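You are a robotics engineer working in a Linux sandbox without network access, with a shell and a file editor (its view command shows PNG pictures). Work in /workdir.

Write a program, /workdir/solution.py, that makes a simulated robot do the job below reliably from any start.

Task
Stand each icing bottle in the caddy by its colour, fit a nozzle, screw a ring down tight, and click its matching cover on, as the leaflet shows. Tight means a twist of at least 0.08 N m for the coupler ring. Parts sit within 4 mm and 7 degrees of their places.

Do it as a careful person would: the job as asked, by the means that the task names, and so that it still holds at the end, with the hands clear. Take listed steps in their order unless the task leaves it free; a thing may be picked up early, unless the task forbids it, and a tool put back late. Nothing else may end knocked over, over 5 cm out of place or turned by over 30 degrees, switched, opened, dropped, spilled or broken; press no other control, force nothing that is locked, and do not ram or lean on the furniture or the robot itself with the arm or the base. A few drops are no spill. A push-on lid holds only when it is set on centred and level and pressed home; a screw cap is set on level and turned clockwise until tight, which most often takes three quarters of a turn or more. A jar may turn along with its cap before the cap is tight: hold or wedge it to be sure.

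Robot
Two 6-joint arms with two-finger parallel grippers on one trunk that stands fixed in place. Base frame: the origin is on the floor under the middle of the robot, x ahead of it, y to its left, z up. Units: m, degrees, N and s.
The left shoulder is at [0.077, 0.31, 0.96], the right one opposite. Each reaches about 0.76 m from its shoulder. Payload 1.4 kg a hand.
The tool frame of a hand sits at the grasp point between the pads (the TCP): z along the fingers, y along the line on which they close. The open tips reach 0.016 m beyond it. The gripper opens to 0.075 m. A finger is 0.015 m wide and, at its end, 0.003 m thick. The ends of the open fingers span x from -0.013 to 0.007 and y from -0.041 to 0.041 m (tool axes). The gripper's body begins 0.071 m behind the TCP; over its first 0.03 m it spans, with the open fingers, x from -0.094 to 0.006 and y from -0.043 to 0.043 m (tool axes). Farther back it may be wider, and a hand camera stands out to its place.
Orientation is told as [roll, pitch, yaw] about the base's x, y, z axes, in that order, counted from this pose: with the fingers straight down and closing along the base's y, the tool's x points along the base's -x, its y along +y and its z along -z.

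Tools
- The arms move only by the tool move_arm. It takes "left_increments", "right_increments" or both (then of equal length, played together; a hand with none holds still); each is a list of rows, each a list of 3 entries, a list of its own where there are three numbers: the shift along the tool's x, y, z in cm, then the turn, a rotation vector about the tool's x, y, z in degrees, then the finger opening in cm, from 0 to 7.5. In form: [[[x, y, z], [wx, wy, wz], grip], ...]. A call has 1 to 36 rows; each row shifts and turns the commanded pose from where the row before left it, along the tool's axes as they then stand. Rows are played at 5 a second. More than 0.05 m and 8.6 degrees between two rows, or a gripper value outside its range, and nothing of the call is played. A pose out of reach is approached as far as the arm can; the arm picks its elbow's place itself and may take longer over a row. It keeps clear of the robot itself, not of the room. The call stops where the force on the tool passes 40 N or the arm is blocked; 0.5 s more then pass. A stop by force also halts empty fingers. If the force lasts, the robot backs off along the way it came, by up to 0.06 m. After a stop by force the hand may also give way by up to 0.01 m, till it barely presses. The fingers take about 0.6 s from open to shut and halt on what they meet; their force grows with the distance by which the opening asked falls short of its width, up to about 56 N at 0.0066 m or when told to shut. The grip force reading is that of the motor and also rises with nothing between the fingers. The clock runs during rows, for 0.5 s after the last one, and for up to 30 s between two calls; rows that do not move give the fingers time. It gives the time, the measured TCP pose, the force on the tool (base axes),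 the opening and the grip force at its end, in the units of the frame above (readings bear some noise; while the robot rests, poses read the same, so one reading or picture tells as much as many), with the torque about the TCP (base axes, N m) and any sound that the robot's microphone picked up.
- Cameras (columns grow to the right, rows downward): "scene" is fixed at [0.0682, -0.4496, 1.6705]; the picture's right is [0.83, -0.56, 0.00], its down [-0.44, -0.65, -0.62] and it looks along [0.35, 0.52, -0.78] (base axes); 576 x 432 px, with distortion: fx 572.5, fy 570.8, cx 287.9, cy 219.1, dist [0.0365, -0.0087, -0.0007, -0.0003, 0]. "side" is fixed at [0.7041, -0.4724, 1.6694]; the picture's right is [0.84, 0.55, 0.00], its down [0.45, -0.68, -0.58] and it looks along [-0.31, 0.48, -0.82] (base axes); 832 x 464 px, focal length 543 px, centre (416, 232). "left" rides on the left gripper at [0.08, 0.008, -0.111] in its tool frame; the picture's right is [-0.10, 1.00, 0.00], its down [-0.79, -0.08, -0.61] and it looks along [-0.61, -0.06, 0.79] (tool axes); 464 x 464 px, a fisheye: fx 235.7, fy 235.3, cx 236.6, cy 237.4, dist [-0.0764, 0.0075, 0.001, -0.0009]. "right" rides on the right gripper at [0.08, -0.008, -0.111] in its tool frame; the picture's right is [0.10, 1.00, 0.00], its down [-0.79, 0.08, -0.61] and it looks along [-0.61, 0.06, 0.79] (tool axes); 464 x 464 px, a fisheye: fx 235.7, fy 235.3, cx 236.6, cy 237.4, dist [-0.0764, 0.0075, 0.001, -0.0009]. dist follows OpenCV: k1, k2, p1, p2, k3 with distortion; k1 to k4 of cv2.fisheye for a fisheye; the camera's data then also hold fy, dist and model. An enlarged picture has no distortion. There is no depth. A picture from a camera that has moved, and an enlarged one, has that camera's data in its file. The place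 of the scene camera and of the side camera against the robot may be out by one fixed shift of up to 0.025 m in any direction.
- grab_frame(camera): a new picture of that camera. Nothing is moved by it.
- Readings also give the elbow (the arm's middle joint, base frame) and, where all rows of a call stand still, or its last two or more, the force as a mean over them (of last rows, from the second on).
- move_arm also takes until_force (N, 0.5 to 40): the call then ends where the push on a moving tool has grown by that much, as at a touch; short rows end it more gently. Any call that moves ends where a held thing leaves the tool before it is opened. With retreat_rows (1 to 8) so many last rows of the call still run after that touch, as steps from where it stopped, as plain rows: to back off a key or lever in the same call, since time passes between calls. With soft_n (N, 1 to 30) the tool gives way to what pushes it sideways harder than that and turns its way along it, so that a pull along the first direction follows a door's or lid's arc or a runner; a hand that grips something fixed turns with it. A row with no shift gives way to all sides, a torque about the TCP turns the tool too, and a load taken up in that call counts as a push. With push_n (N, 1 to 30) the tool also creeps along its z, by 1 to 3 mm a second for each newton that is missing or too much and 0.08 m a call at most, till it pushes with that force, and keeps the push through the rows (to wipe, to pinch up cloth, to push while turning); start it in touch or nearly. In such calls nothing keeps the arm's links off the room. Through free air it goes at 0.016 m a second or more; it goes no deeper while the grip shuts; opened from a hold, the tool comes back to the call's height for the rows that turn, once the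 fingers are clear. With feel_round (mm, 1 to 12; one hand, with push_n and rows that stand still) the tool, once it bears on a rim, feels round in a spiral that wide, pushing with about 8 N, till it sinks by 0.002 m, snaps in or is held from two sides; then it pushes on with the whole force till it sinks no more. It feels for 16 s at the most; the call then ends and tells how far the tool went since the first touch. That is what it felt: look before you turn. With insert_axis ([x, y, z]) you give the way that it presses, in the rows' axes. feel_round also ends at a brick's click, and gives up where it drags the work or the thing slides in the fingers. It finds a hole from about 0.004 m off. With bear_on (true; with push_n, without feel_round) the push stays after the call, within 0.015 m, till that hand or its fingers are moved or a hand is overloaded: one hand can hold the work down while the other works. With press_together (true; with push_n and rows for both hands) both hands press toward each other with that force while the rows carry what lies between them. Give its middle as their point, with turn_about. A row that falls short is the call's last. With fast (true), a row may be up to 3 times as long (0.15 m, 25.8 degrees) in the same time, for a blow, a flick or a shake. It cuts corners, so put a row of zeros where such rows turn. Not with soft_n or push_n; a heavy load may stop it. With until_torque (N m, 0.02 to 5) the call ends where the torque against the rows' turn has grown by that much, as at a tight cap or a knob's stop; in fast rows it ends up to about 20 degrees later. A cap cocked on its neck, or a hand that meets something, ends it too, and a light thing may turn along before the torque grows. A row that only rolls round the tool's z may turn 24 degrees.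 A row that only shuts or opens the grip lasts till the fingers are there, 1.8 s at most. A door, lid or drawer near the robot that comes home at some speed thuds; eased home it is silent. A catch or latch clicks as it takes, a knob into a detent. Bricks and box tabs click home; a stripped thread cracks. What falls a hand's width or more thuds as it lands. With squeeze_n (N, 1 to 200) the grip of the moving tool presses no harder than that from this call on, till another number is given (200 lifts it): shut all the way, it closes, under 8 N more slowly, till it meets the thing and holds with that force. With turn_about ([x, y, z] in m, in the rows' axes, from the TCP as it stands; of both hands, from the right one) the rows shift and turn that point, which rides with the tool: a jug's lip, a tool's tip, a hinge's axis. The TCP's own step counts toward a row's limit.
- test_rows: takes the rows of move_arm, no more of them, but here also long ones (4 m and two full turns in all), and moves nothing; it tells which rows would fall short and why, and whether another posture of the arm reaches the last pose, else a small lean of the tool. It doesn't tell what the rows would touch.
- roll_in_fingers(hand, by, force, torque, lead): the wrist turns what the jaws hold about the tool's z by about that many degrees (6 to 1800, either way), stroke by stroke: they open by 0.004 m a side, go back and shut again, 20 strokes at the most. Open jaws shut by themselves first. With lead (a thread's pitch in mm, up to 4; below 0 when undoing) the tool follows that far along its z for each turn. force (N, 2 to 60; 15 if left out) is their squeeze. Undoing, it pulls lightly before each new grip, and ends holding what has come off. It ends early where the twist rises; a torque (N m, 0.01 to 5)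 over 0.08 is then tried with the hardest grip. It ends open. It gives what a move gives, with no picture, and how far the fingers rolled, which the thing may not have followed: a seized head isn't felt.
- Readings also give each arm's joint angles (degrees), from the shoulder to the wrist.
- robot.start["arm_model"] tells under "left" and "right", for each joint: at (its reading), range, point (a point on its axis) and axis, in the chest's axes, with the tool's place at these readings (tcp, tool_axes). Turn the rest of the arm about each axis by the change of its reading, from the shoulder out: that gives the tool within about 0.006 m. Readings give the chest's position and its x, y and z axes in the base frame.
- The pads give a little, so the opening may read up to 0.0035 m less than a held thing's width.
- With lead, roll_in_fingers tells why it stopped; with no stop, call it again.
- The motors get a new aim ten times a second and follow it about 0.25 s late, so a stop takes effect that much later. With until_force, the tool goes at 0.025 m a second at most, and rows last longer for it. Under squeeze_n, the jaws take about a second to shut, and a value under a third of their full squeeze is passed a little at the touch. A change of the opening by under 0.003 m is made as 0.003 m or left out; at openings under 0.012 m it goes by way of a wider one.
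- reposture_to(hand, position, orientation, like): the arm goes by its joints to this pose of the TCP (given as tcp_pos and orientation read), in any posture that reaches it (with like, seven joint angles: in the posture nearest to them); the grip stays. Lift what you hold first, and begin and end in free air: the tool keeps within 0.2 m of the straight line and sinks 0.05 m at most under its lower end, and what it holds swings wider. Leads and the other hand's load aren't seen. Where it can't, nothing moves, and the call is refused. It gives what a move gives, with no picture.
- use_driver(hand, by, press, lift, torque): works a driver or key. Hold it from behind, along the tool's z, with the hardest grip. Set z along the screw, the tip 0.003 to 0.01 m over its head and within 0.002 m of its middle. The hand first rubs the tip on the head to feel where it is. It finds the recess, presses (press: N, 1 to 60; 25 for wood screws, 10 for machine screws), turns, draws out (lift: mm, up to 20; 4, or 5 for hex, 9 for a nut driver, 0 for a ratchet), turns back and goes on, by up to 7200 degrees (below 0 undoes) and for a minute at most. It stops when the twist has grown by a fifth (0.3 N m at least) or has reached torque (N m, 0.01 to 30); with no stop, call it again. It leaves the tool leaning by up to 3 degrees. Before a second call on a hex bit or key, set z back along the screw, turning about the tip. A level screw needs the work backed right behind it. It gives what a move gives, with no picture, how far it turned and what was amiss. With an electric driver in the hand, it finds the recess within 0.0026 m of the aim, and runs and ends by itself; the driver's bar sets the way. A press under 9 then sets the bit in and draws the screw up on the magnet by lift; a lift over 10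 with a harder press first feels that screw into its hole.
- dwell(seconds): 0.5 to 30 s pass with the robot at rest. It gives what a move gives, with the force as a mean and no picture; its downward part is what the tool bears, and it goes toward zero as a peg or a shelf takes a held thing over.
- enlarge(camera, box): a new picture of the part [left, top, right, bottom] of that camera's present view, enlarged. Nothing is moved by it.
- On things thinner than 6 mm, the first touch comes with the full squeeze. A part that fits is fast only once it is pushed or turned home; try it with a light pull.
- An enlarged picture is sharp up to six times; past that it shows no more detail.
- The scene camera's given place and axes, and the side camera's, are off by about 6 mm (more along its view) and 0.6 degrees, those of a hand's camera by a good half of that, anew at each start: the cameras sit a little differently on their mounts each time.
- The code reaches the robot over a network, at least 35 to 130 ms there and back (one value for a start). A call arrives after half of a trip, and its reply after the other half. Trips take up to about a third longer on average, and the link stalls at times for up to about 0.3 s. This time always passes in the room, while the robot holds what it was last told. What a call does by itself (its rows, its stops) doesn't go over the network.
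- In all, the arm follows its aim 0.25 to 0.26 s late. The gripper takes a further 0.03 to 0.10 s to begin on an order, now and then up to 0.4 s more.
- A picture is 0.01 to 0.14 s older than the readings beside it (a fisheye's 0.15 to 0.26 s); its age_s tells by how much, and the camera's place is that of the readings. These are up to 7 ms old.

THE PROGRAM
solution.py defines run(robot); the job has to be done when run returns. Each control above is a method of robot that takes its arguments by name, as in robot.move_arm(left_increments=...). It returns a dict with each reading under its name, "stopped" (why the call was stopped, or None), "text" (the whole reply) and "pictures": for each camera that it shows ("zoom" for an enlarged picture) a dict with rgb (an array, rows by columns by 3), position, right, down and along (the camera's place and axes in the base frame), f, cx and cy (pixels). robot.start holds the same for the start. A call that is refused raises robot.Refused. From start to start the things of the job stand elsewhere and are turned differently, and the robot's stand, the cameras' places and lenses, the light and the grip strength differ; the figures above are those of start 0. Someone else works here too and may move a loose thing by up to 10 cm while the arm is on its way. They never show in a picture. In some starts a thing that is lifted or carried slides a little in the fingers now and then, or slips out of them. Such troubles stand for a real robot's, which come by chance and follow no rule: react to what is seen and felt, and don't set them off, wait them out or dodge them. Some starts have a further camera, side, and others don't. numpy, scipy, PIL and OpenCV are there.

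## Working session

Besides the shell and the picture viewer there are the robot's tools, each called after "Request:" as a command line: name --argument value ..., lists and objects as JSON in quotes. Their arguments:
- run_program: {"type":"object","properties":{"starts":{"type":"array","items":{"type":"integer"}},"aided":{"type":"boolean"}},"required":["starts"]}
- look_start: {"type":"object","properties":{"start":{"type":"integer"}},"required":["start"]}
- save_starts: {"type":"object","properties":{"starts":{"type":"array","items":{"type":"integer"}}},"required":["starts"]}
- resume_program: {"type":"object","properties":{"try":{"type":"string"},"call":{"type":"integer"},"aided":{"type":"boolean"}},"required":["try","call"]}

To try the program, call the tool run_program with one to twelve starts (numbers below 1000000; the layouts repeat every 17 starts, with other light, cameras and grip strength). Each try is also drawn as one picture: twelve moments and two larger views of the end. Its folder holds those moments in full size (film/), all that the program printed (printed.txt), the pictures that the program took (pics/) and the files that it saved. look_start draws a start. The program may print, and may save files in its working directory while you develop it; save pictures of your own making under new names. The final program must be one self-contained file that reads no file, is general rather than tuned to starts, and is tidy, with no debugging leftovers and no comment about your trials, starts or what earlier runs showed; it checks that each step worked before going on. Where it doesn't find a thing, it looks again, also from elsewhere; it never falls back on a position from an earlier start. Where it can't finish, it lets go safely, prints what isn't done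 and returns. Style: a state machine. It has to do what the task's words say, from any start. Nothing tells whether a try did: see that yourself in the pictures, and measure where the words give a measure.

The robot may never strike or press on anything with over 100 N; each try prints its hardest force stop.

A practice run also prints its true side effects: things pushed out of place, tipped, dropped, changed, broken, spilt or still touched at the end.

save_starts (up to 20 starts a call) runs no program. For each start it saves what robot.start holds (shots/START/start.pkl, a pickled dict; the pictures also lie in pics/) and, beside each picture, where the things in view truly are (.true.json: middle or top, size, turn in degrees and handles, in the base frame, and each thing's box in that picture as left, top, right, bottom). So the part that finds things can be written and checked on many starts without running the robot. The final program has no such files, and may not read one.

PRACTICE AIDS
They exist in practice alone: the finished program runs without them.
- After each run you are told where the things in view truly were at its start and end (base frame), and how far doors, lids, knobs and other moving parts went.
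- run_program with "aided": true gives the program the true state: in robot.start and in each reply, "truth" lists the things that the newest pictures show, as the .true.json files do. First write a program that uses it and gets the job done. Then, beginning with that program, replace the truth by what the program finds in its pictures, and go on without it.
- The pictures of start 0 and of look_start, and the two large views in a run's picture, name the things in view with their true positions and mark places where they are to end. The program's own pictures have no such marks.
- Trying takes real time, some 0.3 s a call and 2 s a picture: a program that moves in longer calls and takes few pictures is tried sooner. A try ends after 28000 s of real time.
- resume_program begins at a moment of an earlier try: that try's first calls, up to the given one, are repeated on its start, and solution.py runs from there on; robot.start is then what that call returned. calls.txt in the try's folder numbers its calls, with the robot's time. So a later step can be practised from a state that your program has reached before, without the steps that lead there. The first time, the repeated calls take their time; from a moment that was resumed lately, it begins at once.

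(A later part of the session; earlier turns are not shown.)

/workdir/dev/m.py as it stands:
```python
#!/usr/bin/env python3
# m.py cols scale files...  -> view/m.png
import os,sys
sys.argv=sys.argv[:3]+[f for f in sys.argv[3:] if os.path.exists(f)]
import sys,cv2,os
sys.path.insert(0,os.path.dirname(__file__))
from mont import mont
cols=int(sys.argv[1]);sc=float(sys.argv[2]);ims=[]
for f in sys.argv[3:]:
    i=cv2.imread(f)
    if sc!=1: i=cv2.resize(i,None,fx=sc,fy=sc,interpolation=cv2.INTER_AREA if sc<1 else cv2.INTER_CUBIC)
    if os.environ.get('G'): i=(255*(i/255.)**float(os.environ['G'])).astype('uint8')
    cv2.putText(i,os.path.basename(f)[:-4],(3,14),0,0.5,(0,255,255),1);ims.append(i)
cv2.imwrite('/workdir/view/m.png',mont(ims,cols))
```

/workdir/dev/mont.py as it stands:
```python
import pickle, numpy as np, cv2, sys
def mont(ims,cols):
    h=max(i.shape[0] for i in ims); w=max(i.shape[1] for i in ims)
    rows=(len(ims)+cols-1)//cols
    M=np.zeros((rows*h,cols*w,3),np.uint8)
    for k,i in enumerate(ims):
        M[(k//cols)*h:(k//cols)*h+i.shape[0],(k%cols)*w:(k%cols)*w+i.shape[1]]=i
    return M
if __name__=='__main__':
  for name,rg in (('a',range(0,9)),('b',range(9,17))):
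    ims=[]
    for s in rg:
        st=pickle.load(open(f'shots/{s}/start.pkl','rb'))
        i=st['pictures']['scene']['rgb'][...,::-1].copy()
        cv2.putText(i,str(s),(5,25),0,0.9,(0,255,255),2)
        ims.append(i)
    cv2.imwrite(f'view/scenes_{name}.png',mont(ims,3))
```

Request:
run_program --starts '[400,401,402,403,404,405,406,407]' --aided true

```text
start 400: the program ran to its end; ended at 668 s after 531 calls; force stops 0; side effects: none; picture: runs/036_start400/film.png
truly, at the start (base frame, m): bottle caddy middle [0.52, 0.085, 0.754], turned -94.0 degrees; pink icing bottle middle [0.364, 0.429, 0.787], turned 55.0 degrees; piping nozzle middle [0.367, -0.126, 0.76], turned -94.0 degrees; yellow icing bottle middle [0.568, 0.334, 0.787], turned 165.0 degrees; piping nozzle middle [0.418, -0.13, 0.76], turned -94.0 degrees; green icing bottle middle [0.377, 0.15, 0.787], turned 166.0 degrees; piping nozzle middle [0.468, -0.134, 0.76], turned -94.0 degrees; blue icing bottle middle [0.649, 0.421, 0.787], turned 36.0 degrees; piping nozzle middle [0.519, -0.138, 0.76], turned -94.0 degrees; coupler ring middle [0.363, -0.176, 0.752], turned -94.0 degrees; pink nozzle cover middle [0.461, -0.234, 0.754], turned -94.0 degrees; coupler ring middle [0.414, -0.18, 0.752], turned -94.0 degrees; yellow nozzle cover middle [0.359, -0.226, 0.754], turned -94.0 degrees; coupler ring middle [0.465, -0.184, 0.752], turned -94.0 degrees; green nozzle cover middle [0.512, -0.238, 0.754], turned -94.0 degrees; coupler ring middle [0.516, -0.188, 0.752], turned -94.0 degrees
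truly, at the end (base frame, m): bottle caddy middle [0.52, 0.085, 0.754], turned -94.0 degrees; pink icing bottle middle [0.528, 0.183, 0.795], turned 17.0 degrees; piping nozzle middle [0.367, -0.126, 0.76], turned -94.0 degrees; yellow icing bottle middle [0.521, 0.118, 0.795], turned -163.0 degrees; piping nozzle middle [0.418, -0.13, 0.76], turned -94.0 degrees; green icing bottle middle [0.516, 0.052, 0.795], turned 163.0 degrees; piping nozzle middle [0.468, -0.134, 0.76], turned -94.0 degrees; blue icing bottle middle [0.514, -0.015, 0.795], turned -96.0 degrees; piping nozzle middle [0.519, -0.138, 0.76], turned -94.0 degrees; coupler ring middle [0.363, -0.176, 0.752], turned -94.0 degrees; pink nozzle cover middle [0.461, -0.234, 0.754], turned -94.0 degrees; coupler ring middle [0.414, -0.18, 0.752], turned -94.0 degrees; yellow nozzle cover middle [0.359, -0.226, 0.754], turned -94.0 degrees; coupler ring middle [0.465, -0.184, 0.752], turned -94.0 degrees; green nozzle cover middle [0.512, -0.238, 0.754], turned -94.0 degrees; coupler ring middle [0.516, -0.188, 0.752], turned -94.0 degrees

start 401: the program ran to its end; ended at 756 s after 608 calls; force stops 0; side effects: none; picture: runs/036_start401/film.png
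truly, at the start (base frame, m): bottle caddy middle [0.538, 0.096, 0.754], turned -86.0 degrees; pink icing bottle middle [0.503, 0.374, 0.787], turned 27.0 degrees; piping nozzle middle [0.424, -0.115, 0.76], turned -94.0 degrees; yellow icing bottle middle [0.503, 0.294, 0.787], turned 175.0 degrees; piping nozzle middle [0.475, -0.118, 0.76], turned -94.0 degrees; green icing bottle middle [0.43, 0.369, 0.787], turned -98.0 degrees; piping nozzle middle [0.525, -0.121, 0.76], turned -94.0 degrees; blue icing bottle middle [0.517, 0.498, 0.787], turned -26.0 degrees; piping nozzle middle [0.576, -0.125, 0.76], turned -94.0 degrees; coupler ring middle [0.42, -0.164, 0.752], turned -94.0 degrees; pink nozzle cover middle [0.519, -0.221, 0.754], turned -94.0 degrees; coupler ring middle [0.471, -0.168, 0.752], turned -94.0 degrees; yellow nozzle cover middle [0.417, -0.214, 0.754], turned -94.0 degrees; coupler ring middle [0.522, -0.171, 0.752], turned -94.0 degrees; green nozzle cover middle [0.57, -0.224, 0.754], turned -94.0 degrees; coupler ring middle [0.573, -0.174, 0.752], turned -94.0 degrees
truly, at the end (base frame, m): bottle caddy middle [0.538, 0.096, 0.754], turned -86.0 degrees; pink icing bottle middle [0.532, 0.195, 0.795], turned 6.0 degrees; piping nozzle middle [0.424, -0.115, 0.76], turned -94.0 degrees; yellow icing bottle middle [0.536, 0.129, 0.795], turned 109.0 degrees; piping nozzle middle [0.475, -0.118, 0.76], turned -94.0 degrees; green icing bottle middle [0.54, 0.063, 0.795], turned -133.0 degrees; piping nozzle middle [0.525, -0.121, 0.76], turned -94.0 degrees; blue icing bottle middle [0.546, -0.002, 0.795], turned -81.0 degrees; piping nozzle middle [0.576, -0.125, 0.76], turned -94.0 degrees; coupler ring middle [0.42, -0.164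, 0.752], turned -94.0 degrees; pink nozzle cover middle [0.519, -0.221, 0.754], turned -94.0 degrees; coupler ring middle [0.471, -0.168, 0.752], turned -94.0 degrees; yellow nozzle cover middle [0.417, -0.214, 0.754], turned -94.0 degrees; coupler ring middle [0.522, -0.171, 0.752], turned -94.0 degrees; green nozzle cover middle [0.57, -0.224, 0.754], turned -94.0 degrees; coupler ring middle [0.573, -0.174, 0.752], turned -94.0 degrees

start 402: the program ran to its end; ended at 664 s after 513 calls; force stops 0; side effects: none; picture: runs/036_start402/film.png
truly, at the start (base frame, m): bottle caddy middle [0.514, 0.105, 0.754], turned -92.0 degrees; pink icing bottle middle [0.331, 0.486, 0.787], turned -109.0 degrees; piping nozzle middle [0.324, -0.091, 0.76], turned -90.0 degrees; yellow icing bottle middle [0.4, 0.165, 0.787], turned -131.0 degrees; piping nozzle middle [0.375, -0.092, 0.76], turned -90.0 degrees; green icing bottle middle [0.369, 0.282, 0.787], turned -180.0 degrees; piping nozzle middle [0.426, -0.092, 0.76], turned -90.0 degrees; blue icing bottle middle [0.504, 0.41, 0.787], turned -91.0 degrees; piping nozzle middle [0.477, -0.092, 0.76], turned -90.0 degrees; coupler ring middle [0.323, -0.141, 0.752], turned -90.0 degrees; pink nozzle cover middle [0.425, -0.192, 0.754], turned -90.0 degrees; coupler ring middle [0.374, -0.142, 0.752], turned -90.0 degrees; yellow nozzle cover middle [0.323, -0.191, 0.754], turned -90.0 degrees; coupler ring middle [0.425, -0.142, 0.752], turned -90.0 degrees; green nozzle cover middle [0.476, -0.192, 0.754], turned -90.0 degrees; coupler ring middle [0.476, -0.142, 0.752], turned -90.0 degrees
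truly, at the end (base frame, m): bottle caddy middle [0.514, 0.105, 0.754], turned -92.0 degrees; pink icing bottle middle [0.518, 0.204, 0.795], turned -157.0 degrees; piping nozzle middle [0.324, -0.091, 0.76], turned -90.0 degrees; yellow icing bottle middle [0.516, 0.139, 0.795], turned -19.0 degrees; piping nozzle middle [0.375, -0.092, 0.76], turned -90.0 degrees; green icing bottle middle [0.513, 0.072, 0.795], turned 155.0 degrees; piping nozzle middle [0.426, -0.092, 0.76], turned -90.0 degrees; blue icing bottle middle [0.511, 0.006, 0.795], turned -137.0 degrees; piping nozzle middle [0.477, -0.092, 0.76], turned -90.0 degrees; coupler ring middle [0.323, -0.141, 0.752], turned -90.0 degrees; pink nozzle cover middle [0.425, -0.192, 0.754], turned -90.0 degrees; coupler ring middle [0.374, -0.142, 0.752], turned -90.0 degrees; yellow nozzle cover middle [0.323, -0.191, 0.754], turned -90.0 degrees; coupler ring middle [0.425, -0.142, 0.752], turned -90.0 degrees; green nozzle cover middle [0.476, -0.192, 0.754], turned -90.0 degrees; coupler ring middle [0.476, -0.142, 0.752], turned -90.0 degrees

start 403: the program ran to its end; ended at 2576 s after 1160 calls; force stops 0; side effects: ib bottle on the floor; picture: runs/036_start403/film.png
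truly, at the start (base frame, m): bottle caddy middle [0.436, 0.073, 0.754], turned -72.0 degrees; pink icing bottle middle [0.457, 0.421, 0.787], turned -57.0 degrees; piping nozzle middle [0.325, -0.128, 0.76], turned -93.0 degrees; yellow icing bottle middle [0.431, 0.257, 0.787], turned -110.0 degrees; piping nozzle middle [0.376, -0.13, 0.76], turned -93.0 degrees; green icing bottle middle [0.305, 0.181, 0.787], turned -124.0 degrees; piping nozzle middle [0.427, -0.133, 0.76], turned -93.0 degrees; blue icing bottle middle [0.546, 0.353, 0.787], turned -88.0 degrees; piping nozzle middle [0.478, -0.136, 0.76], turned -93.0 degrees; coupler ring middle [0.323, -0.178, 0.752], turned -93.0 degrees; pink nozzle cover middle [0.422, -0.233, 0.754], turned -93.0 degrees; coupler ring middle [0.374, -0.18, 0.752], turned -93.0 degrees; yellow nozzle cover middle [0.32, -0.228, 0.754], turned -93.0 degrees; coupler ring middle [0.425, -0.183, 0.752], turned -93.0 degrees; green nozzle cover middle [0.473, -0.236, 0.754], turned -93.0 degrees; coupler ring middle [0.476, -0.186, 0.752], turned -93.0 degrees
truly, at the end (base frame, m): bottle caddy middle [0.437, 0.073, 0.754], turned -72.0 degrees; pink icing bottle middle [0.459, 0.42, 0.787], turned -58.0 degrees; piping nozzle middle [0.325, -0.128, 0.76], turned -93.0 degrees; yellow icing bottle middle [0.435, 0.255, 0.787], turned -110.0 degrees; piping nozzle middle [0.376, -0.13, 0.76], turned -93.0 degrees; green icing bottle middle [0.387, 0.29, 0.019], turned 93.0 degrees; piping nozzle middle [0.427, -0.133, 0.76], turned -93.0 degrees; blue icing bottle middle [0.468, 0.207, 0.77], turned -71.0 degrees; piping nozzle middle [0.478, -0.136, 0.76], turned -93.0 degrees; coupler ring middle [0.323, -0.178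, 0.752], turned -93.0 degrees; pink nozzle cover middle [0.422, -0.233, 0.754], turned -93.0 degrees; coupler ring middle [0.374, -0.18, 0.752], turned -93.0 degrees; yellow nozzle cover middle [0.32, -0.228, 0.754], turned -93.0 degrees; coupler ring middle [0.425, -0.183, 0.752], turned -93.0 degrees; green nozzle cover middle [0.473, -0.236, 0.754], turned -93.0 degrees; coupler ring middle [0.476, -0.186, 0.752], turned -93.0 degrees

start 404: the program ran to its end; ended at 2486 s after 1128 calls; force stops 0; side effects: none; picture: runs/036_start404/film.png
truly, at the start (base frame, m): bottle caddy middle [0.401, -0.05, 0.754], turned -79.0 degrees; pink icing bottle middle [0.318, 0.202, 0.787], turned -137.0 degrees; piping nozzle middle [0.33, -0.274, 0.76], turned -94.0 degrees; yellow icing bottle middle [0.43, 0.133, 0.787], turned -124.0 degrees; piping nozzle middle [0.381, -0.278, 0.76], turned -94.0 degrees; green icing bottle middle [0.288, 0.135, 0.787], turned -162.0 degrees; piping nozzle middle [0.432, -0.282, 0.76], turned -94.0 degrees; blue icing bottle middle [0.432, 0.292, 0.787], turned 21.0 degrees; piping nozzle middle [0.483, -0.286, 0.76], turned -94.0 degrees; coupler ring middle [0.327, -0.324, 0.752], turned -94.0 degrees; pink nozzle cover middle [0.425, -0.382, 0.754], turned -94.0 degrees; coupler ring middle [0.377, -0.328, 0.752], turned -94.0 degrees; yellow nozzle cover middle [0.323, -0.374, 0.754], turned -94.0 degrees; coupler ring middle [0.428, -0.332, 0.752], turned -94.0 degrees; green nozzle cover middle [0.475, -0.385, 0.754], turned -94.0 degrees; coupler ring middle [0.479, -0.335, 0.752], turned -94.0 degrees
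truly, at the end (base frame, m): bottle caddy middle [0.401, -0.05, 0.754], turned -79.0 degrees; pink icing bottle middle [0.317, 0.207, 0.787], turned -137.0 degrees; piping nozzle middle [0.33, -0.274, 0.76], turned -94.0 degrees; yellow icing bottle middle [0.374, 0.171, 0.759], turned -124.0 degrees; piping nozzle middle [0.381, -0.278, 0.76], turned -94.0 degrees; green icing bottle middle [0.349, 0.06, 0.815], turned -173.0 degrees; piping nozzle middle [0.432, -0.282, 0.76], turned -94.0 degrees; blue icing bottle middle [0.432, 0.292, 0.787], turned 21.0 degrees; piping nozzle middle [0.483, -0.286, 0.76], turned -94.0 degrees; coupler ring middle [0.327, -0.324, 0.752], turned -94.0 degrees; pink nozzle cover middle [0.425, -0.382, 0.754], turned -94.0 degrees; coupler ring middle [0.377, -0.328, 0.752], turned -94.0 degrees; yellow nozzle cover middle [0.323, -0.374, 0.754], turned -94.0 degrees; coupler ring middle [0.428, -0.332, 0.752], turned -94.0 degrees; green nozzle cover middle [0.475, -0.385, 0.754], turned -94.0 degrees; coupler ring middle [0.479, -0.335, 0.752], turned -94.0 degrees

start 405: the program ran to its end; ended at 2497 s after 1009 calls; force stops 0; side effects: none; picture: runs/036_start405/film.png
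truly, at the start (base frame, m): bottle caddy middle [0.495, 0.028, 0.754], turned -83.0 degrees; pink icing bottle middle [0.409, 0.343, 0.787], turned 18.0 degrees; piping nozzle middle [0.309, -0.223, 0.76], turned -88.0 degrees; yellow icing bottle middle [0.473, 0.324, 0.787], turned 83.0 degrees; piping nozzle middle [0.36, -0.222, 0.76], turned -88.0 degrees; green icing bottle middle [0.308, 0.18, 0.787], turned 178.0 degrees; piping nozzle middle [0.411, -0.22, 0.76], turned -88.0 degrees; blue icing bottle middle [0.626, 0.321, 0.787], turned -163.0 degrees; piping nozzle middle [0.462, -0.219, 0.76], turned -88.0 degrees; coupler ring middle [0.31, -0.273, 0.752], turned -88.0 degrees; pink nozzle cover middle [0.413, -0.32, 0.754], turned -88.0 degrees; coupler ring middle [0.361, -0.272, 0.752], turned -88.0 degrees; yellow nozzle cover middle [0.311, -0.323, 0.754], turned -88.0 degrees; coupler ring middle [0.412, -0.27, 0.752], turned -88.0 degrees; green nozzle cover middle [0.464, -0.319, 0.754], turned -88.0 degrees; coupler ring middle [0.463, -0.269, 0.752], turned -88.0 degrees
truly, at the end (base frame, m): bottle caddy middle [0.495, 0.028, 0.754], turned -83.0 degrees; pink icing bottle middle [0.409, 0.343, 0.787], turned 18.0 degrees; piping nozzle middle [0.309, -0.223, 0.76], turned -88.0 degrees; yellow icing bottle middle [0.473, 0.324, 0.787], turned 83.0 degrees; piping nozzle middle [0.36, -0.222, 0.76], turned -88.0 degrees; green icing bottle middle [0.308, 0.18, 0.787], turned 178.0 degrees; piping nozzle middle [0.411, -0.22, 0.76], turned -88.0 degrees; blue icing bottle middle [0.626, 0.321, 0.787], turned -163.0 degrees; piping nozzle middle [0.462, -0.219, 0.76], turned -88.0 degrees; coupler ring middle [0.31, -0.273, 0.752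], turned -88.0 degrees; pink nozzle cover middle [0.413, -0.32, 0.754], turned -88.0 degrees; coupler ring middle [0.361, -0.272, 0.752], turned -88.0 degrees; yellow nozzle cover middle [0.311, -0.323, 0.754], turned -88.0 degrees; coupler ring middle [0.412, -0.27, 0.752], turned -88.0 degrees; green nozzle cover middle [0.464, -0.319, 0.754], turned -88.0 degrees; coupler ring middle [0.463, -0.269, 0.752], turned -88.0 degrees

start 406: the program ran to its end; ended at 1242 s after 858 calls; force stops 0; side effects: none; picture: runs/036_start406/film.png
truly, at the start (base frame, m): bottle caddy middle [0.513, 0.039, 0.754], turned -95.0 degrees; pink icing bottle middle [0.49, 0.313, 0.787], turned -46.0 degrees; piping nozzle middle [0.321, -0.183, 0.76], turned -78.0 degrees; yellow icing bottle middle [0.476, 0.251, 0.787], turned -176.0 degrees; piping nozzle middle [0.371, -0.173, 0.76], turned -78.0 degrees; green icing bottle middle [0.393, 0.329, 0.787], turned 22.0 degrees; piping nozzle middle [0.421, -0.162, 0.76], turned -78.0 degrees; blue icing bottle middle [0.604, 0.463, 0.787], turned 160.0 degrees; piping nozzle middle [0.471, -0.152, 0.76], turned -78.0 degrees; coupler ring middle [0.332, -0.232, 0.752], turned -78.0 degrees; pink nozzle cover middle [0.442, -0.26, 0.754], turned -78.0 degrees; coupler ring middle [0.382, -0.222, 0.752], turned -78.0 degrees; yellow nozzle cover middle [0.342, -0.281, 0.754], turned -78.0 degrees; coupler ring middle [0.432, -0.211, 0.752], turned -78.0 degrees; green nozzle cover middle [0.492, -0.25, 0.754], turned -78.0 degrees; coupler ring middle [0.481, -0.201, 0.752], turned -78.0 degrees
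truly, at the end (base frame, m): bottle caddy middle [0.513, 0.039, 0.754], turned -95.0 degrees; pink icing bottle middle [0.52, 0.138, 0.795], turned 15.0 degrees; piping nozzle middle [0.321, -0.183, 0.76], turned -78.0 degrees; yellow icing bottle middle [0.516, 0.072, 0.795], turned 179.0 degrees; piping nozzle middle [0.371, -0.173, 0.76], turned -78.0 degrees; green icing bottle middle [0.511, 0.006, 0.795], turned -19.0 degrees; piping nozzle middle [0.421, -0.162, 0.76], turned -78.0 degrees; blue icing bottle middle [0.505, -0.061, 0.795], turned 52.0 degrees; piping nozzle middle [0.471, -0.152, 0.76], turned -78.0 degrees; coupler ring middle [0.332, -0.232, 0.752], turned -78.0 degrees; pink nozzle cover middle [0.442, -0.26, 0.754], turned -78.0 degrees; coupler ring middle [0.382, -0.222, 0.752], turned -78.0 degrees; yellow nozzle cover middle [0.342, -0.281, 0.754], turned -78.0 degrees; coupler ring middle [0.432, -0.211, 0.752], turned -78.0 degrees; green nozzle cover middle [0.492, -0.25, 0.754], turned -78.0 degrees; coupler ring middle [0.481, -0.201, 0.752], turned -78.0 degrees

start 407: the program ran to its end; ended at 2637 s after 1237 calls; force stops 0; side effects: none; picture: runs/036_start407/film.png
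truly, at the start (base frame, m): bottle caddy middle [0.392, 0.05, 0.754], turned 62.0 degrees; pink icing bottle middle [0.321, 0.37, 0.787], turned 145.0 degrees; piping nozzle middle [0.284, -0.141, 0.76], turned -105.0 degrees; yellow icing bottle middle [0.43, 0.325, 0.787], turned -174.0 degrees; piping nozzle middle [0.334, -0.154, 0.76], turned -105.0 degrees; green icing bottle middle [0.384, 0.247, 0.787], turned -101.0 degrees; piping nozzle middle [0.383, -0.167, 0.76], turned -105.0 degrees; blue icing bottle middle [0.553, 0.338, 0.787], turned 108.0 degrees; piping nozzle middle [0.433, -0.18, 0.76], turned -105.0 degrees; coupler ring middle [0.272, -0.19, 0.752], turned -105.0 degrees; pink nozzle cover middle [0.358, -0.264, 0.754], turned -105.0 degrees; coupler ring middle [0.321, -0.202, 0.752], turned -105.0 degrees; yellow nozzle cover middle [0.259, -0.238, 0.754], turned -105.0 degrees; coupler ring middle [0.371, -0.215, 0.752], turned -105.0 degrees; green nozzle cover middle [0.407, -0.276, 0.754], turned -105.0 degrees; coupler ring middle [0.42, -0.228, 0.752], turned -105.0 degrees
truly, at the end (base frame, m): bottle caddy middle [0.421, 0.102, 0.754], turned 62.0 degrees; pink icing bottle middle [0.401, 0.127, 0.815], turned 107.0 degrees; piping nozzle middle [0.284, -0.141, 0.76], turned -105.0 degrees; yellow icing bottle middle [0.437, 0.264, 0.787], turned 177.0 degrees; piping nozzle middle [0.334, -0.154, 0.76], turned -105.0 degrees; green icing bottle middle [0.394, 0.211, 0.787], turned -107.0 degrees; piping nozzle middle [0.383, -0.167, 0.76], turned -105.0 degrees; blue icing bottle middle [0.552, 0.338, 0.787], turned 108.0 degrees; piping nozzle middle [0.433, -0.18, 0.76], turned -105.0 degrees; coupler ring middle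 [0.272, -0.19, 0.752], turned -105.0 degrees; pink nozzle cover middle [0.358, -0.264, 0.754], turned -105.0 degrees; coupler ring middle [0.321, -0.202, 0.752], turned -105.0 degrees; yellow nozzle cover middle [0.259, -0.238, 0.754], turned -105.0 degrees; coupler ring middle [0.371, -0.215, 0.752], turned -105.0 degrees; green nozzle cover middle [0.407, -0.276, 0.754], turned -105.0 degrees; coupler ring middle [0.42, -0.228, 0.752], turned -105.0 degrees
```

```bash
cd /workdir; for s in 400 401 402 403 404 405 406 407; do echo "--- $s"; grep -E "^(DROP|RIGHTING|PRINT|CRASH|== (search|fetch|lower))" runs/036_start$s/log.txt | cut -c1-170 | awk '/^== (fetch|lower)/{next} {print}' | head -40; done
```

```text
--- 400
== search real23 None   
== search real45 None   
DROP pink bottle 4 14
PRINT carry: the pink bottle is not between the fingers
PRINT inspect: the pink bottle is not seen where it was set down
== search real110 None   
DROP yellow bottle 4 12
PRINT carry: the yellow bottle is not between the fingers
PRINT inspect: the yellow bottle is not seen where it was set down
== search real198 None   
RIGHTING at [589.0, 344.5, 758.5] hd 11.5 0s ('left', 'pinch', 50.0, 53.0, 'roll', 0.0, 'tilt', 102.5, 1.94, 'lean', 90.0)
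== search real272 None   
RIGHTING at [433.7, 286.5, 759.2] hd 70.8 0s ('left', 'pinch', 50.0, 53.0, 'roll', 0.0, 'tilt', 49.9, 0.89, 'lean', 0.0)
== search real373 None   
DROP green bottle 4 10
PRINT carry: the green bottle is not between the fingers
PRINT inspect: the green bottle is not seen where it was set down
== search real433 None   
DROP blue bottle 10 20
PRINT carry: the blue bottle is not between the fingers
PRINT inspect: the blue bottle is not seen where it was set down
== search real496 None   
RIGHTING at [536.5, 248.3, 759.8] hd 178.5 2s ('left', 'pinch', 79.0, 31.0, 'roll', 16.0, 'tilt', -49.2, 1.96, 'lean', -0.0)
== search real605 None   
--- 401
== search real29 None   
== search real345 None   
DROP pink bottle 3 12
PRINT carry: the pink bottle is not between the fingers
PRINT inspect: the pink bottle is not seen where it was set down
== search real431 None   
DROP yellow bottle 6 10
PRINT carry: the yellow bottle is not between the fingers
PRINT inspect: the yellow bottle is not seen where it was set down
== search real494 None   
RIGHTING at [507.3, 311.0, 759.3] hd 115.2 0s ('left', 'pinch', 50.0, 53.0, 'roll', 0.0, 'tilt', -89.7, 1.47, 'lean', -90.0)
== search real569 None   
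RIGHTING at [398.3, 143.2, 758.8] hd 68.1 0s ('left', 'pinch', 50.0, 53.0, 'roll', 0.0, 'tilt', -50.4, 0.72, 'lean', -0.0)
== search real642 None   
DROP green bottle 9 16
PRINT carry: the green bottle is not between the fingers
PRINT inspect: the green bottle is not seen where it was set down
== search real697 None   
DROP blue bottle 8 22
PRINT carry: the blue bottle is not between the fingers
PRINT inspect: the blue bottle is not seen where it was set down
== search real751 None   
--- 402
== search real29 None   
== search real48 None   
== search real71 None   
DROP pink bottle 11 16
PRINT carry: the pink bottle is not between the fingers
PRINT inspect: the pink bottle is not seen where it was set down
== search real139 None   
DROP yellow bottle 4 8
PRINT lower: the yellow bottle is not between the fingers
PRINT inspect: the yellow bottle is not seen where it was set down
== search real215 None   
RIGHTING at [353.2, 216.4, 759.2] hd 136.9 1s ('left', 'pinch', 50.0, 53.0, 'roll', 0.0, 'tilt', -59.8, 0.81, 'lean', -12.0)
PRINT fetch: the planned grasp no longer suits the yellow bottle
RIGHTING at [353.6, 216.3, 758.9] hd 136.9 0s ('left', 'pinch', 50.0, 53.0, 'roll', 0.0, 'tilt', -89.9, 1.79, 'lean', -90.0)
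== search real326 None   
RIGHTING at [345.2, 77.5, 758.7] hd 54.9 0s ('left', 'pinch', 50.0, 53.0, 'roll', 0.0, 'tilt', -50.5, 1.08, 'lean', -0.0)
DROP green bottle 3 15
PRINT carry: the green bottle is not between the fingers
PRINT inspect: the green bottle is not seen where it was set down
== search real455 None   
DROP blue bottle 8 18
PRINT carry: the blue bottle is not between the fingers
PRINT inspect: the blue bottle is not seen where it was set down
== search real550 None   
PRINT fetch: the planned grasp no longer suits the yellow bottle
--- 403
== search real28 None   
DROP pink bottle 4 14
PRINT carry: the pink bottle is not between the fingers
PRINT inspect: the pink bottle is not seen where it was set down
== search real89 None   
DROP yellow bottle 4 10
PRINT carry: the yellow bottle is not between the fingers
PRINT inspect: the yellow bottle is not seen where it was set down
== search real149 None   
DROP green bottle 6 12
PRINT carry: the green bottle is not between the fingers
PRINT inspect: the green bottle is not seen where it was set down
== search real216 None   
RIGHTING at [569.5, 633.8, 762.4] hd -149.0 0s ('left', 'pinch', 50.0, 53.0, 'roll', 0.0, 'tilt', -60.7, 1.98, 'lean', -12.0)
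PRINT fetch: the green bottle is not where it was
== search real414 None   
== search real797 None   
== search real1126 None   
RIGHTING at [553.2, 642.0, 763.2] hd -89.7 0s ('left', 'pinch', 50.0, 53.0, 'roll', 0.0, 'tilt', -46.0, 1.55, 'lean', -0.0)
PRINT fetch: something is in the way over the green bottle
RIGHTING at [553.2, 642.0, 763.2] hd -89.7 0s ('left', 'pinch', 50.0, 53.0, 'roll', 0.0, 'tilt', -46.0, 1.55, 'lean', -0.0)
PRINT fetch: the green bottle is not where it was
== search real1210 None   
== search real1577 None   
== search real1857 None   
DROP blue bottle 9 19
PRINT carry: the blue bottle is not between the fingers
PRINT inspect: the blue bottle is not seen where it was set down
== search real2137 None   
== search real2669 None   
RIGHTING at [465.6, 229.2, 759.6] hd -178.3 3s ('left', 'pinch', 30.0, 53.0, 'roll', 0.0, 'tilt', -89.6, 1.91, 'lean', -90.0)
PRINT fetch: the blue bottle is not where it was
== search real2968 None   
RIGHTING at [498.0, 228.3, 758.7] hd 30.7 0s ('left', 'pinch', 50.0, 53.0, 'roll', 0.0, 'tilt', 90.8, 1.5, 'lean', 90.0)
PRINT fetch: the blue bottle is not where it was
== search real3068 None   
--- 404
== search real29 None   
== search real41 None   
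DROP pink bottle 4 10
PRINT carry: the pink bottle is not between the fingers
PRINT inspect: the pink bottle is not seen where it was set down
== search real109 None   
DROP yellow bottle 4 10
PRINT carry: the yellow bottle is not between the fingers
PRINT inspect: the yellow bottle is not seen where it was set down
== search real165 None   
RIGHTING at [457.0, 437.4, 762.5] hd -88.4 0s ('left', 'pinch', 50.0, 53.0, 'roll', 0.0, 'tilt', -90.5, 1.42, 'lean', -90.0)
PRINT fetch: the yellow bottle is not where it was
== search real599 None   
== search real997 None   
RIGHTING at [369.4, 167.7, 759.3] hd 145.5 0s ('left', 'pinch', 50.0, 53.0, 'roll', 0.0, 'tilt', -59.7, 1.13, 'lean', -12.0)
PRINT fetch: the yellow bottle is not where it was
== search real1207 None   
RIGHTING at [399.1, 147.9, 758.4] hd -34.2 0s ('left', 'pinch', 50.0, 53.0, 'roll', 0.0, 'tilt', 90.8, 1.9, 'lean', 90.0)
PRINT fetch: the yellow bottle is not where it was
== search real1236 None   
== search real1702 None   
RIGHTING at [369.5, 168.1, 759.7] hd 146.1 0s ('left', 'pinch', 50.0, 53.0, 'roll', 0.0, 'tilt', -59.2, 1.14, 'lean', -12.0)
PRINT fetch: the yellow bottle is not where it was
== search real1756 None   
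DROP green bottle 7 14
PRINT carry: the green bottle is not between the fingers
PRINT inspect: the green bottle is not seen where it was set down
== search real1935 None   
== search real2349 None   
RIGHTING at [450.0, 557.7, 763.0] hd 179.2 0s ('left', 'pinch', 50.0, 53.0, 'roll', 0.0, 'tilt', -50.2, 1.73, 'lean', -0.0)
PRINT fetch: the green bottle is not where it was
== search real2397 None   
== search real2568 None   
== search real3082 None   
== search real3094 None   
--- 405
== search real33 None   
== search real65 None   
== search real545 None   
== search real558 None   
== search real942 None   
== search real1506 None   
== search real1516 None   
== search real1667 None   
== search real2179 None   
== search real2645 None   
== search real3103 None   
--- 406
== search real30 None   
DROP pink bottle 7 13
PRINT carry: the pink bottle is not between the fingers
PRINT inspect: the pink bottle is not seen where it was set down
== search real90 None   
== search real599 None   
RIGHTING at [578.1, 298.3, 760.7] hd 33.0 2s ('left', 'pinch', 12.0, 53.0, 'roll', 0.0, 'tilt', 99.8, 1.68, 'lean', 90.0)
== search real730 None   
RIGHTING at [323.2, 502.1, 759.1] hd 110.6 0s ('left', 'pinch', 50.0, 53.0, 'roll', 0.0, 'tilt', 59.9, 1.29, 'lean', 12.0)
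== search real813 None   
DROP yellow bottle 7 12
PRINT carry: the yellow bottle is not between the fingers
PRINT inspect: the yellow bottle is not seen where it was set down
== search real871 None   
RIGHTING at [524.5, 273.1, 758.9] hd 76.7 0s ('left', 'pinch', 50.0, 53.0, 'roll', 0.0, 'tilt', -60.2, 0.6, 'lean', -12.0)
== search real1011 None   
DROP green bottle 8 16
PRINT carry: the green bottle is not between the fingers
PRINT inspect: the green bottle is not seen where it was set down
== search real1068 None   
RIGHTING at [549.0, 234.7, 758.1] hd -9.7 0s ('left', 'pinch', 50.0, 53.0, 'roll', 0.0, 'tilt', 103.1, 1.98, 'lean', 90.0)
== search real1202 None   
RIGHTING at [417.3, 172.8, 759.4] hd -93.2 0s ('right', 'pinch', 50.0, 53.0, 'roll', 0.0, 'tilt', -49.6, 1.72, 'lean', -0.0)
== search real1290 None   
DROP blue bottle 10 22
PRINT carry: the blue bottle is not between the fingers
PRINT inspect: the blue bottle is not seen where it was set down
== search real1349 None   
RIGHTING at [489.7, 294.5, 758.4] hd 174.3 0s ('left', 'pinch', 50.0, 53.0, 'roll', 0.0, 'tilt', -50.7, 1.96, 'lean', -0.0)
== search real1439 None   
--- 407
== search real24 None   
DROP blue bottle 4 12
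PRINT carry: the blue bottle is not between the fingers
PRINT inspect: the blue bottle is not seen where it was set down
== search real87 None   
DROP green bottle 5 10
PRINT lower: the green bottle is not between the fingers
PRINT inspect: the green bottle is not seen where it was set down
== search real155 None   
DROP yellow bottle 6 16
PRINT carry: the yellow bottle is not between the fingers
PRINT inspect: the yellow bottle is not seen where it was set down
== search real210 None   
DROP pink bottle 14 21
PRINT carry: the pink bottle is not between the fingers
PRINT inspect: the pink bottle is not seen where it was set down
== search real268 None   
== search real692 None   
== search real1089 None   
== search real1535 None   
== search real2008 None   
== search real2394 None   
RIGHTING at [549.7, 647.2, 763.9] hd -94.7 0s ('left', 'pinch', 50.0, 53.0, 'roll', 0.0, 'tilt', -49.5, 1.59, 'lean', -0.0)
PRINT fetch: the green bottle is not where it was
== search real2593 None   
== search real3050 None   
```

```bash
cd /workdir && python3 dev/m.py 2 1.2 runs/036_start40[3457]/film/11_*.png
```

```text
(no output)
```

View /workdir/view/m.png

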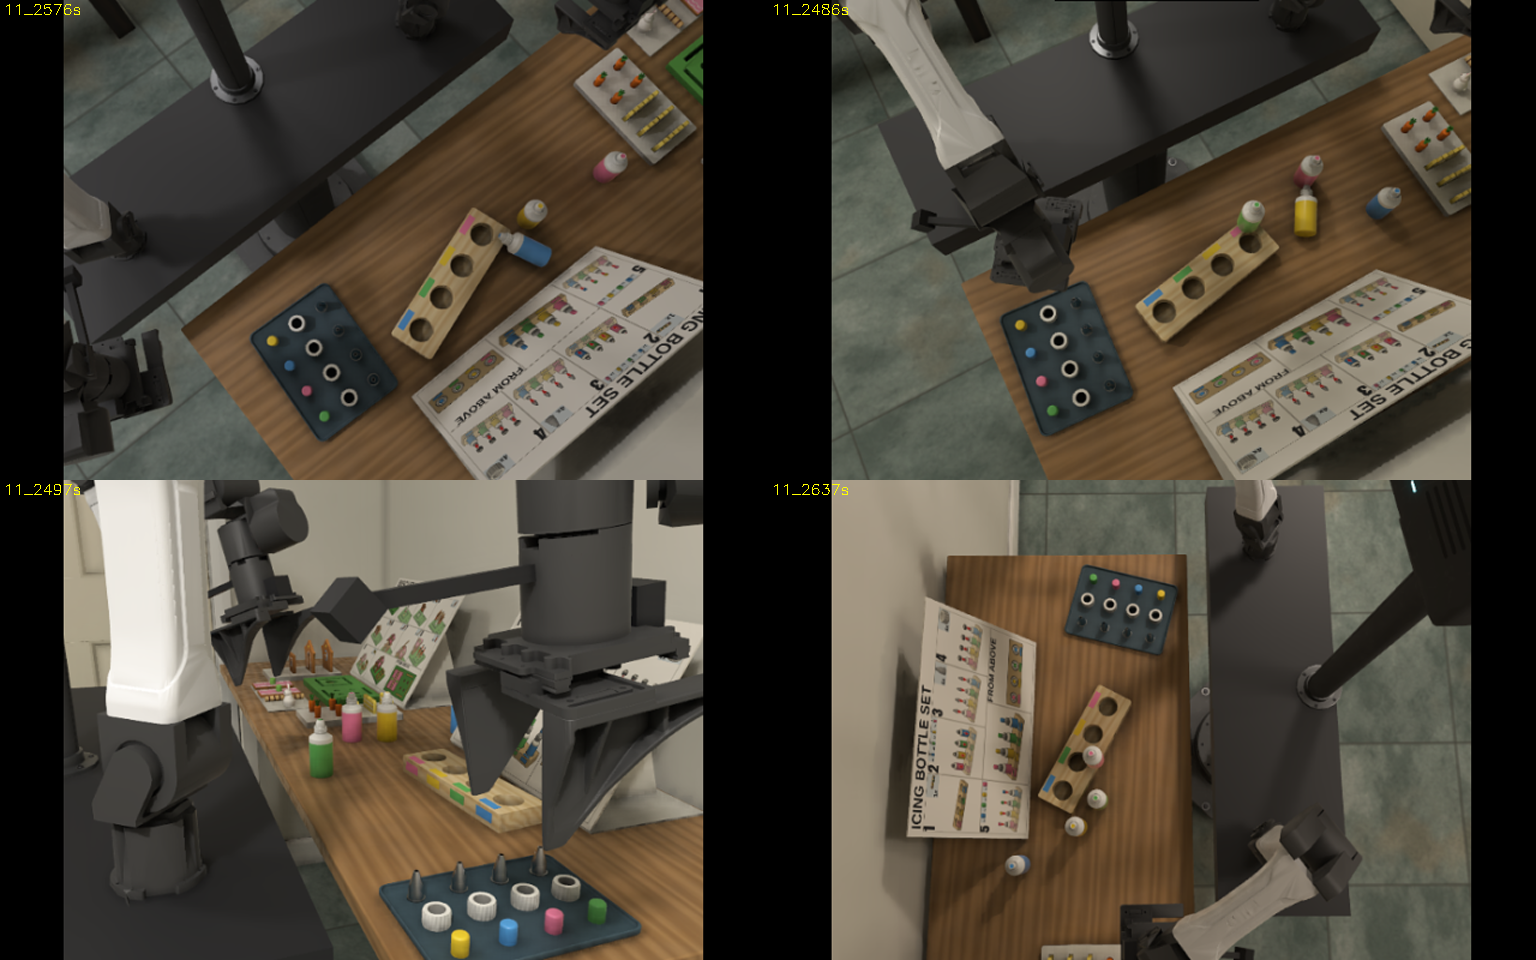

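```bash
cd /workdir; head -60 runs/036_start405/log.txt | cut -c1-200; ls runs/036_start405/dbg | head -20; ls runs/036_start405/ck
```

```text
== survey real0 None   
#1 t2.2 r n8  [249.9, -460.3, 959.9] F [4.0, -2.6, 1.9] T [-0.05, 0.05, -0.02] o 75.0 0.1   lag [-0.0, -0.3, -0.0]
#2 t5.0 l n11  [299.8, 330.3, 950.7] F [2.7, 0.3, 1.3] T [0.01, 0.04, 0.05] o 75.0 0.2   lag [-0.2, 0.2, 0.7]
#5 t9.3 l n7  [378.2, 180.6, 960.2] F [-3.6, 1.5, -1.3] T [0.05, 0.11, -0.04] o 75.0 0.0   lag [-1.7, 0.6, 0.2]
#8 t14.6 l n12  [251.0, 459.5, 957.9] F [0.1, 0.7, 0.4] T [-0.03, 0.0, -0.03] o 75.0 0.0   lag [1.0, -0.5, -2.1]
#9 t17.4 r n11  [328.9, -201.2, 950.9] F [4.1, 2.7, 2.0] T [0.0, 0.07, 0.02] o 75.0 0.2   lag [-1.0, -1.2, 0.9]
   seer#11 caddy q0.82 sh0.94 n0 d [0.6, 1.9, -1.2] 2.1 own [498.7, 30.6, 740.0] lean 0.0 ERR[4, 3, 0] 
   seer#11 leaflet q0.86 sh0.71 n0 d [-1.0, -0.5, 0.7] 0.3 own [589.3, 70.5, 740.0] lean 0.0  
   seer#11 green bottle q0.70 sh1.00 n0 d [-0.4, -2.1, 1.1] 0.2 own [305.0, 178.4, 740.0] lean 0.0 ERR[-3, -2, 0] 
== choose real33 None   
== search real33 None   
#12 t26.3 r n10  [250.8, -460.8, 959.1] F [-2.8, 1.3, -1.8] T [-0.02, 0.01, -0.05] o 75.0 0.1   lag [0.7, -0.7, -0.9]
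#13 t29.8 l n14  [381.9, 133.8, 922.7] F [-1.5, 0.8, 0.7] T [-0.01, 0.08, -0.09] o 75.0 0.1   lag [-1.9, -0.1, 0.7]
#16 t33.3 l n5  [332.4, 34.4, 922.6] F [-4.5, 4.9, -1.9] T [0.02, 0.06, -0.04] o 75.0 0.0   lag [-0.1, 1.4, 0.7]
#19 t37.5 l n9  [440.8, 231.8, 922.6] F [0.1, -0.5, -1.5] T [0.02, 0.02, 0.06] o 75.0 0.0   lag [-1.7, 0.1, 0.6]
#22 t42.0 l n9  [262.3, 198.3, 921.5] F [3.6, -1.0, 0.5] T [0.01, -0.06, 0.0] o 75.0 0.2   lag [1.8, -1.8, -0.5]
   seel#24 caddy q0.60 sh0.78 n0 d [-25.2, 76.5, -17.7] 5.9 own [499.9, 43.6, 740.0] lean 0.0 ERR[5, 16, 0] 
   seel#24 caddy q0.68/0.75 sh0.78 n0 d [-2.9, 0.8, -2.6] 1.5 own [502.3, 41.0, 740.0] lean 0.0 ERR[7, 13, 0] 
   seel#24 green bottle q0.11/0.15 sh1.00 n0 d [-1.1, -12.9, 0.6] 0.2 own [316.4, 197.6, 740.3] lean 0.0  MISSING
   seel#24 pink bottle q0.94 sh1.00 n0 d [1.8, -0.1, -1.0] 1.0 own [433.5, 296.5, 740.0] lean 0.1  
   seel#24 yellow bottle q0.90 sh0.88 n0 d [3.5, 0.5, -2.4] 1.1 own [497.5, 275.0, 740.0] lean 0.1  
   seel#24 green bottle q0.81 sh1.00 n0 d [-2.5, 0.5, 3.9] 0.6 own [324.5, 138.8, 740.1] lean 0.1  
== choose real65 None   
== search real65 None   
#25 t50.3 l n5  [381.7, 193.1, 922.2] F [0.9, -0.2, 1.4] T [0.05, 0.08, 0.09] o 75.0 0.0   lag [-2.8, -1.1, 0.4]
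   seel#27 caddy q0.62/0.64 sh0.94 n0 d [0.7, 3.0, 3.9] 0.3 own [501.5, 43.4, 740.0] lean 0.0 ERR[6, 15, 0] 
   seel#27 pink bottle q0.88/0.88 sh1.00 n0 d [-0.4, -1.3, 2.0] 0.9 own [433.9, 298.3, 740.1] lean 0.1  
   seel#27 yellow bottle q0.97 sh0.91 n0 d [-0.9, -0.5, 1.2] 0.5 own [497.7, 276.5, 740.0] lean 0.1  
   seel#27 green bottle q0.89 sh1.00 n0 d [0.0, 1.1, 2.6] 0.1 own [324.3, 139.1, 739.9] lean 0.0  
#28 t53.5 l n5  [331.2, 96.7, 922.7] F [1.5, -2.1, 0.5] T [0.03, 0.04, 0.01] o 75.0 0.0   lag [0.2, -0.6, 0.6]
   seel#30 caddy q0.62/0.62 sh0.99 n0 d [-3.3, 1.1, 0.9] 0.7 own [499.5, 44.2, 740.0] lean 0.0 ERR[4, 16, 0] 
   seel#30 pink bottle q0.89 sh0.81 n0 d [-1.3, -0.2, 0.9] 0.3 own [433.8, 298.6, 740.3] lean 0.1  
   seel#30 yellow bottle q1.00 sh1.00 n0 d [-0.9, -0.3, 1.1] 0.3 own [497.4, 276.4, 740.2] lean 0.1  
   seel#30 green bottle q0.89 sh1.00 n0 d [-0.8, 0.2, 2.9] 0.4 own [324.4, 139.6, 739.8] lean 0.1  
#31 t57.5 l n9  [445.3, 289.6, 919.9] F [-3.3, -0.4, 0.0] T [0.03, 0.04, 0.03] o 75.0 0.0   lag [-2.0, -1.7, -2.0]
   seel#33 caddy q0.69/0.71 sh1.00 n0 d [2.1, 1.3, 0.5] 0.4 own [499.2, 44.1, 739.9] lean 0.0 ERR[4, 16, 0] 
   seel#33 pink bottle q0.94 sh1.00 n0 d [-0.7, 0.5, 3.0] 0.6 own [433.8, 299.1, 740.2] lean 0.2  
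   seel#33 yellow bottle q0.95 sh0.80 n0 d [-1.7, 0.1, 2.0] 0.4 own [496.9, 276.8, 740.5] lean 0.1  
#34 t61.4 l n9  [261.9, 253.9, 922.4] F [-1.7, 1.0, -3.1] T [-0.07, -0.04, 0.01] o 75.0 0.1   lag [1.9, 0.1, 0.1]
   seel#36 yellow bottle q1.00 sh0.33 n0 d [2.3, -0.2, -0.7] 0.2 own [497.0, 276.8, 740.5] lean 0.1  
   seel#36 green bottle q0.86/0.88 sh0.75 n0 d [-0.5, 0.8, 1.4] 0.3 own [323.8, 140.2, 740.0] lean 0.1  
#37 t65.7 l n11  [490.8, 140.3, 924.4] F [-6.9, 3.1, -1.0] T [0.0, -0.01, -0.04] o 75.0 0.1   lag [-0.0, 2.3, 2.4]
   seel#39 caddy q0.72/0.73 sh1.00 n0 d [-1.1, -0.9, 0.0] 0.7 own [498.6, 44.4, 739.9] lean 0.0 ERR[4, 16, 0] 
   seel#39 yellow bottle q0.94 sh1.00 n0 d [-0.3, -0.7, 0.6] 0.5 own [497.0, 276.8, 740.5] lean 0.2  
#40 t70.0 l n11  [213.5, 166.4, 919.8] F [3.0, -1.7, 0.9] T [-0.04, -0.03, -0.03] o 75.0 0.0   lag [1.7, -2.5, -2.3]
   seel#42 pink bottle q0.90 sh1.00 n0 d [-1.4, 0.3, 2.3] 0.3 own [433.9, 299.1, 740.2] lean 0.2  
   seel#42 yellow bottle q0.91 sh0.81 n0 d [-0.3, 0.0, 0.3] 0.1 own [497.1, 276.8, 740.5] lean 0.2  
   seel#42 green bottle q0.90 sh0.71 n0 d [-2.4, 0.9, 3.8] 0.5 own [323.6, 140.3, 740.0] lean 0.1  
#43 t73.9 l n9  [324.3, 344.1, 924.9] F [-4.0, -1.1, -1.8] T [0.06, 0.01, 0.07] o 75.0 0.0   lag [-1.4, 1.7, 2.8]
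   seel#45 caddy q0.71/0.73 sh1.00 n0 d [1.4, 1.3, 0.5] 0.4 own [498.2, 44.6, 739.9] lean 0.0 ERR[3, 17, 0] 
   seel#45 pink bottle q0.97 sh1.00 n0 d [-0.6, -0.3, 1.2] 0.6 own [433.7, 299.1, 740.3] lean 0.2  
   seel#45 green bottle q0.90 sh1.00 n0 d [-0.9, 1.7, 1.9] 0.1 own [323.6, 140.5, 740.0] lean 0.1  
#46 t78.5 l n13  [436.8, 35.5, 920.2] F [2.7, -2.0, 1.4] T [0.04, 0.06, -0.03] o 75.0 0.1   lag [-1.1, -2.0, -1.8]
   seel#48 caddy q0.66/0.65 sh1.00 n0 d [-0.5, 1.4, 1.2] 0.4 own [498.2, 44.9, 739.9] lean 0.0 ERR[3, 17, 0] 
#49 t82.6 l n9  [514.3, 244.0, 922.8] F [-4.1, -0.2, -0.7] T [0.03, 0.0, 0.07] o 75.0 0.1   lag [-2.2, 2.9, 0.6]
   seel#51 caddy q0.70/0.70 sh1.00 n0 d [0.5, -0.7, -0.3] 0.6 own [498.3, 44.8, 739.9] lean 0.1 ERR[3, 17, 0] 
   seel#51 pink bottle q0.89 sh0.83 n0 d [-0.3, -0.3, 0.9] 0.3 own [433.8, 299.1, 740.4] lean 0.2  
   seel#51 yellow bottle q0.92 sh1.00 n0 d [-0.3, -0.4, 1.0] 0.4 own [496.9, 276.8, 740.7] lean 0.2  
#52 t87.1 l n12  [253.8, 461.1, 957.6] F [4.2, 3.7, 1.4] T [0.0, -0.04, 0.07] o 75.0 0.1   lag [3.4, 1.1, -2.6]
#53 t90.3 r n13  [262.3, -134.8, 920.6] F [2.6, 0.7, -0.1] T [0.0, 0.05, 0.03] o 75.0 0.1   lag [-3.4, 0.9, -1.4]
0004.jpg
0007.jpg
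0011.jpg
0015.jpg
0018.jpg
0021.jpg
0024.jpg
0027.jpg
0030.jpg
0033.jpg
0036.jpg
0039.jpg
0042.jpg
0045.jpg
0048.jpg
0051.jpg
0055.jpg
0059.jpg
0062.jpg
0065.jpg
0011_choose.ck
0011_search.ck
0024_choose.ck
0024_search.ck
0183_choose.ck
0183_search.ck
0187_choose.ck
0187_search.ck
0342_choose.ck
0342_search.ck
0507_choose.ck
0507_search.ck
0510_choose.ck
0510_search.ck
0551_choose.ck
0551_search.ck
0693_choose.ck
0693_search.ck
0812_choose.ck
0812_search.ck
0927_choose.ck
0927_search.ck
1009_choose.ck
```

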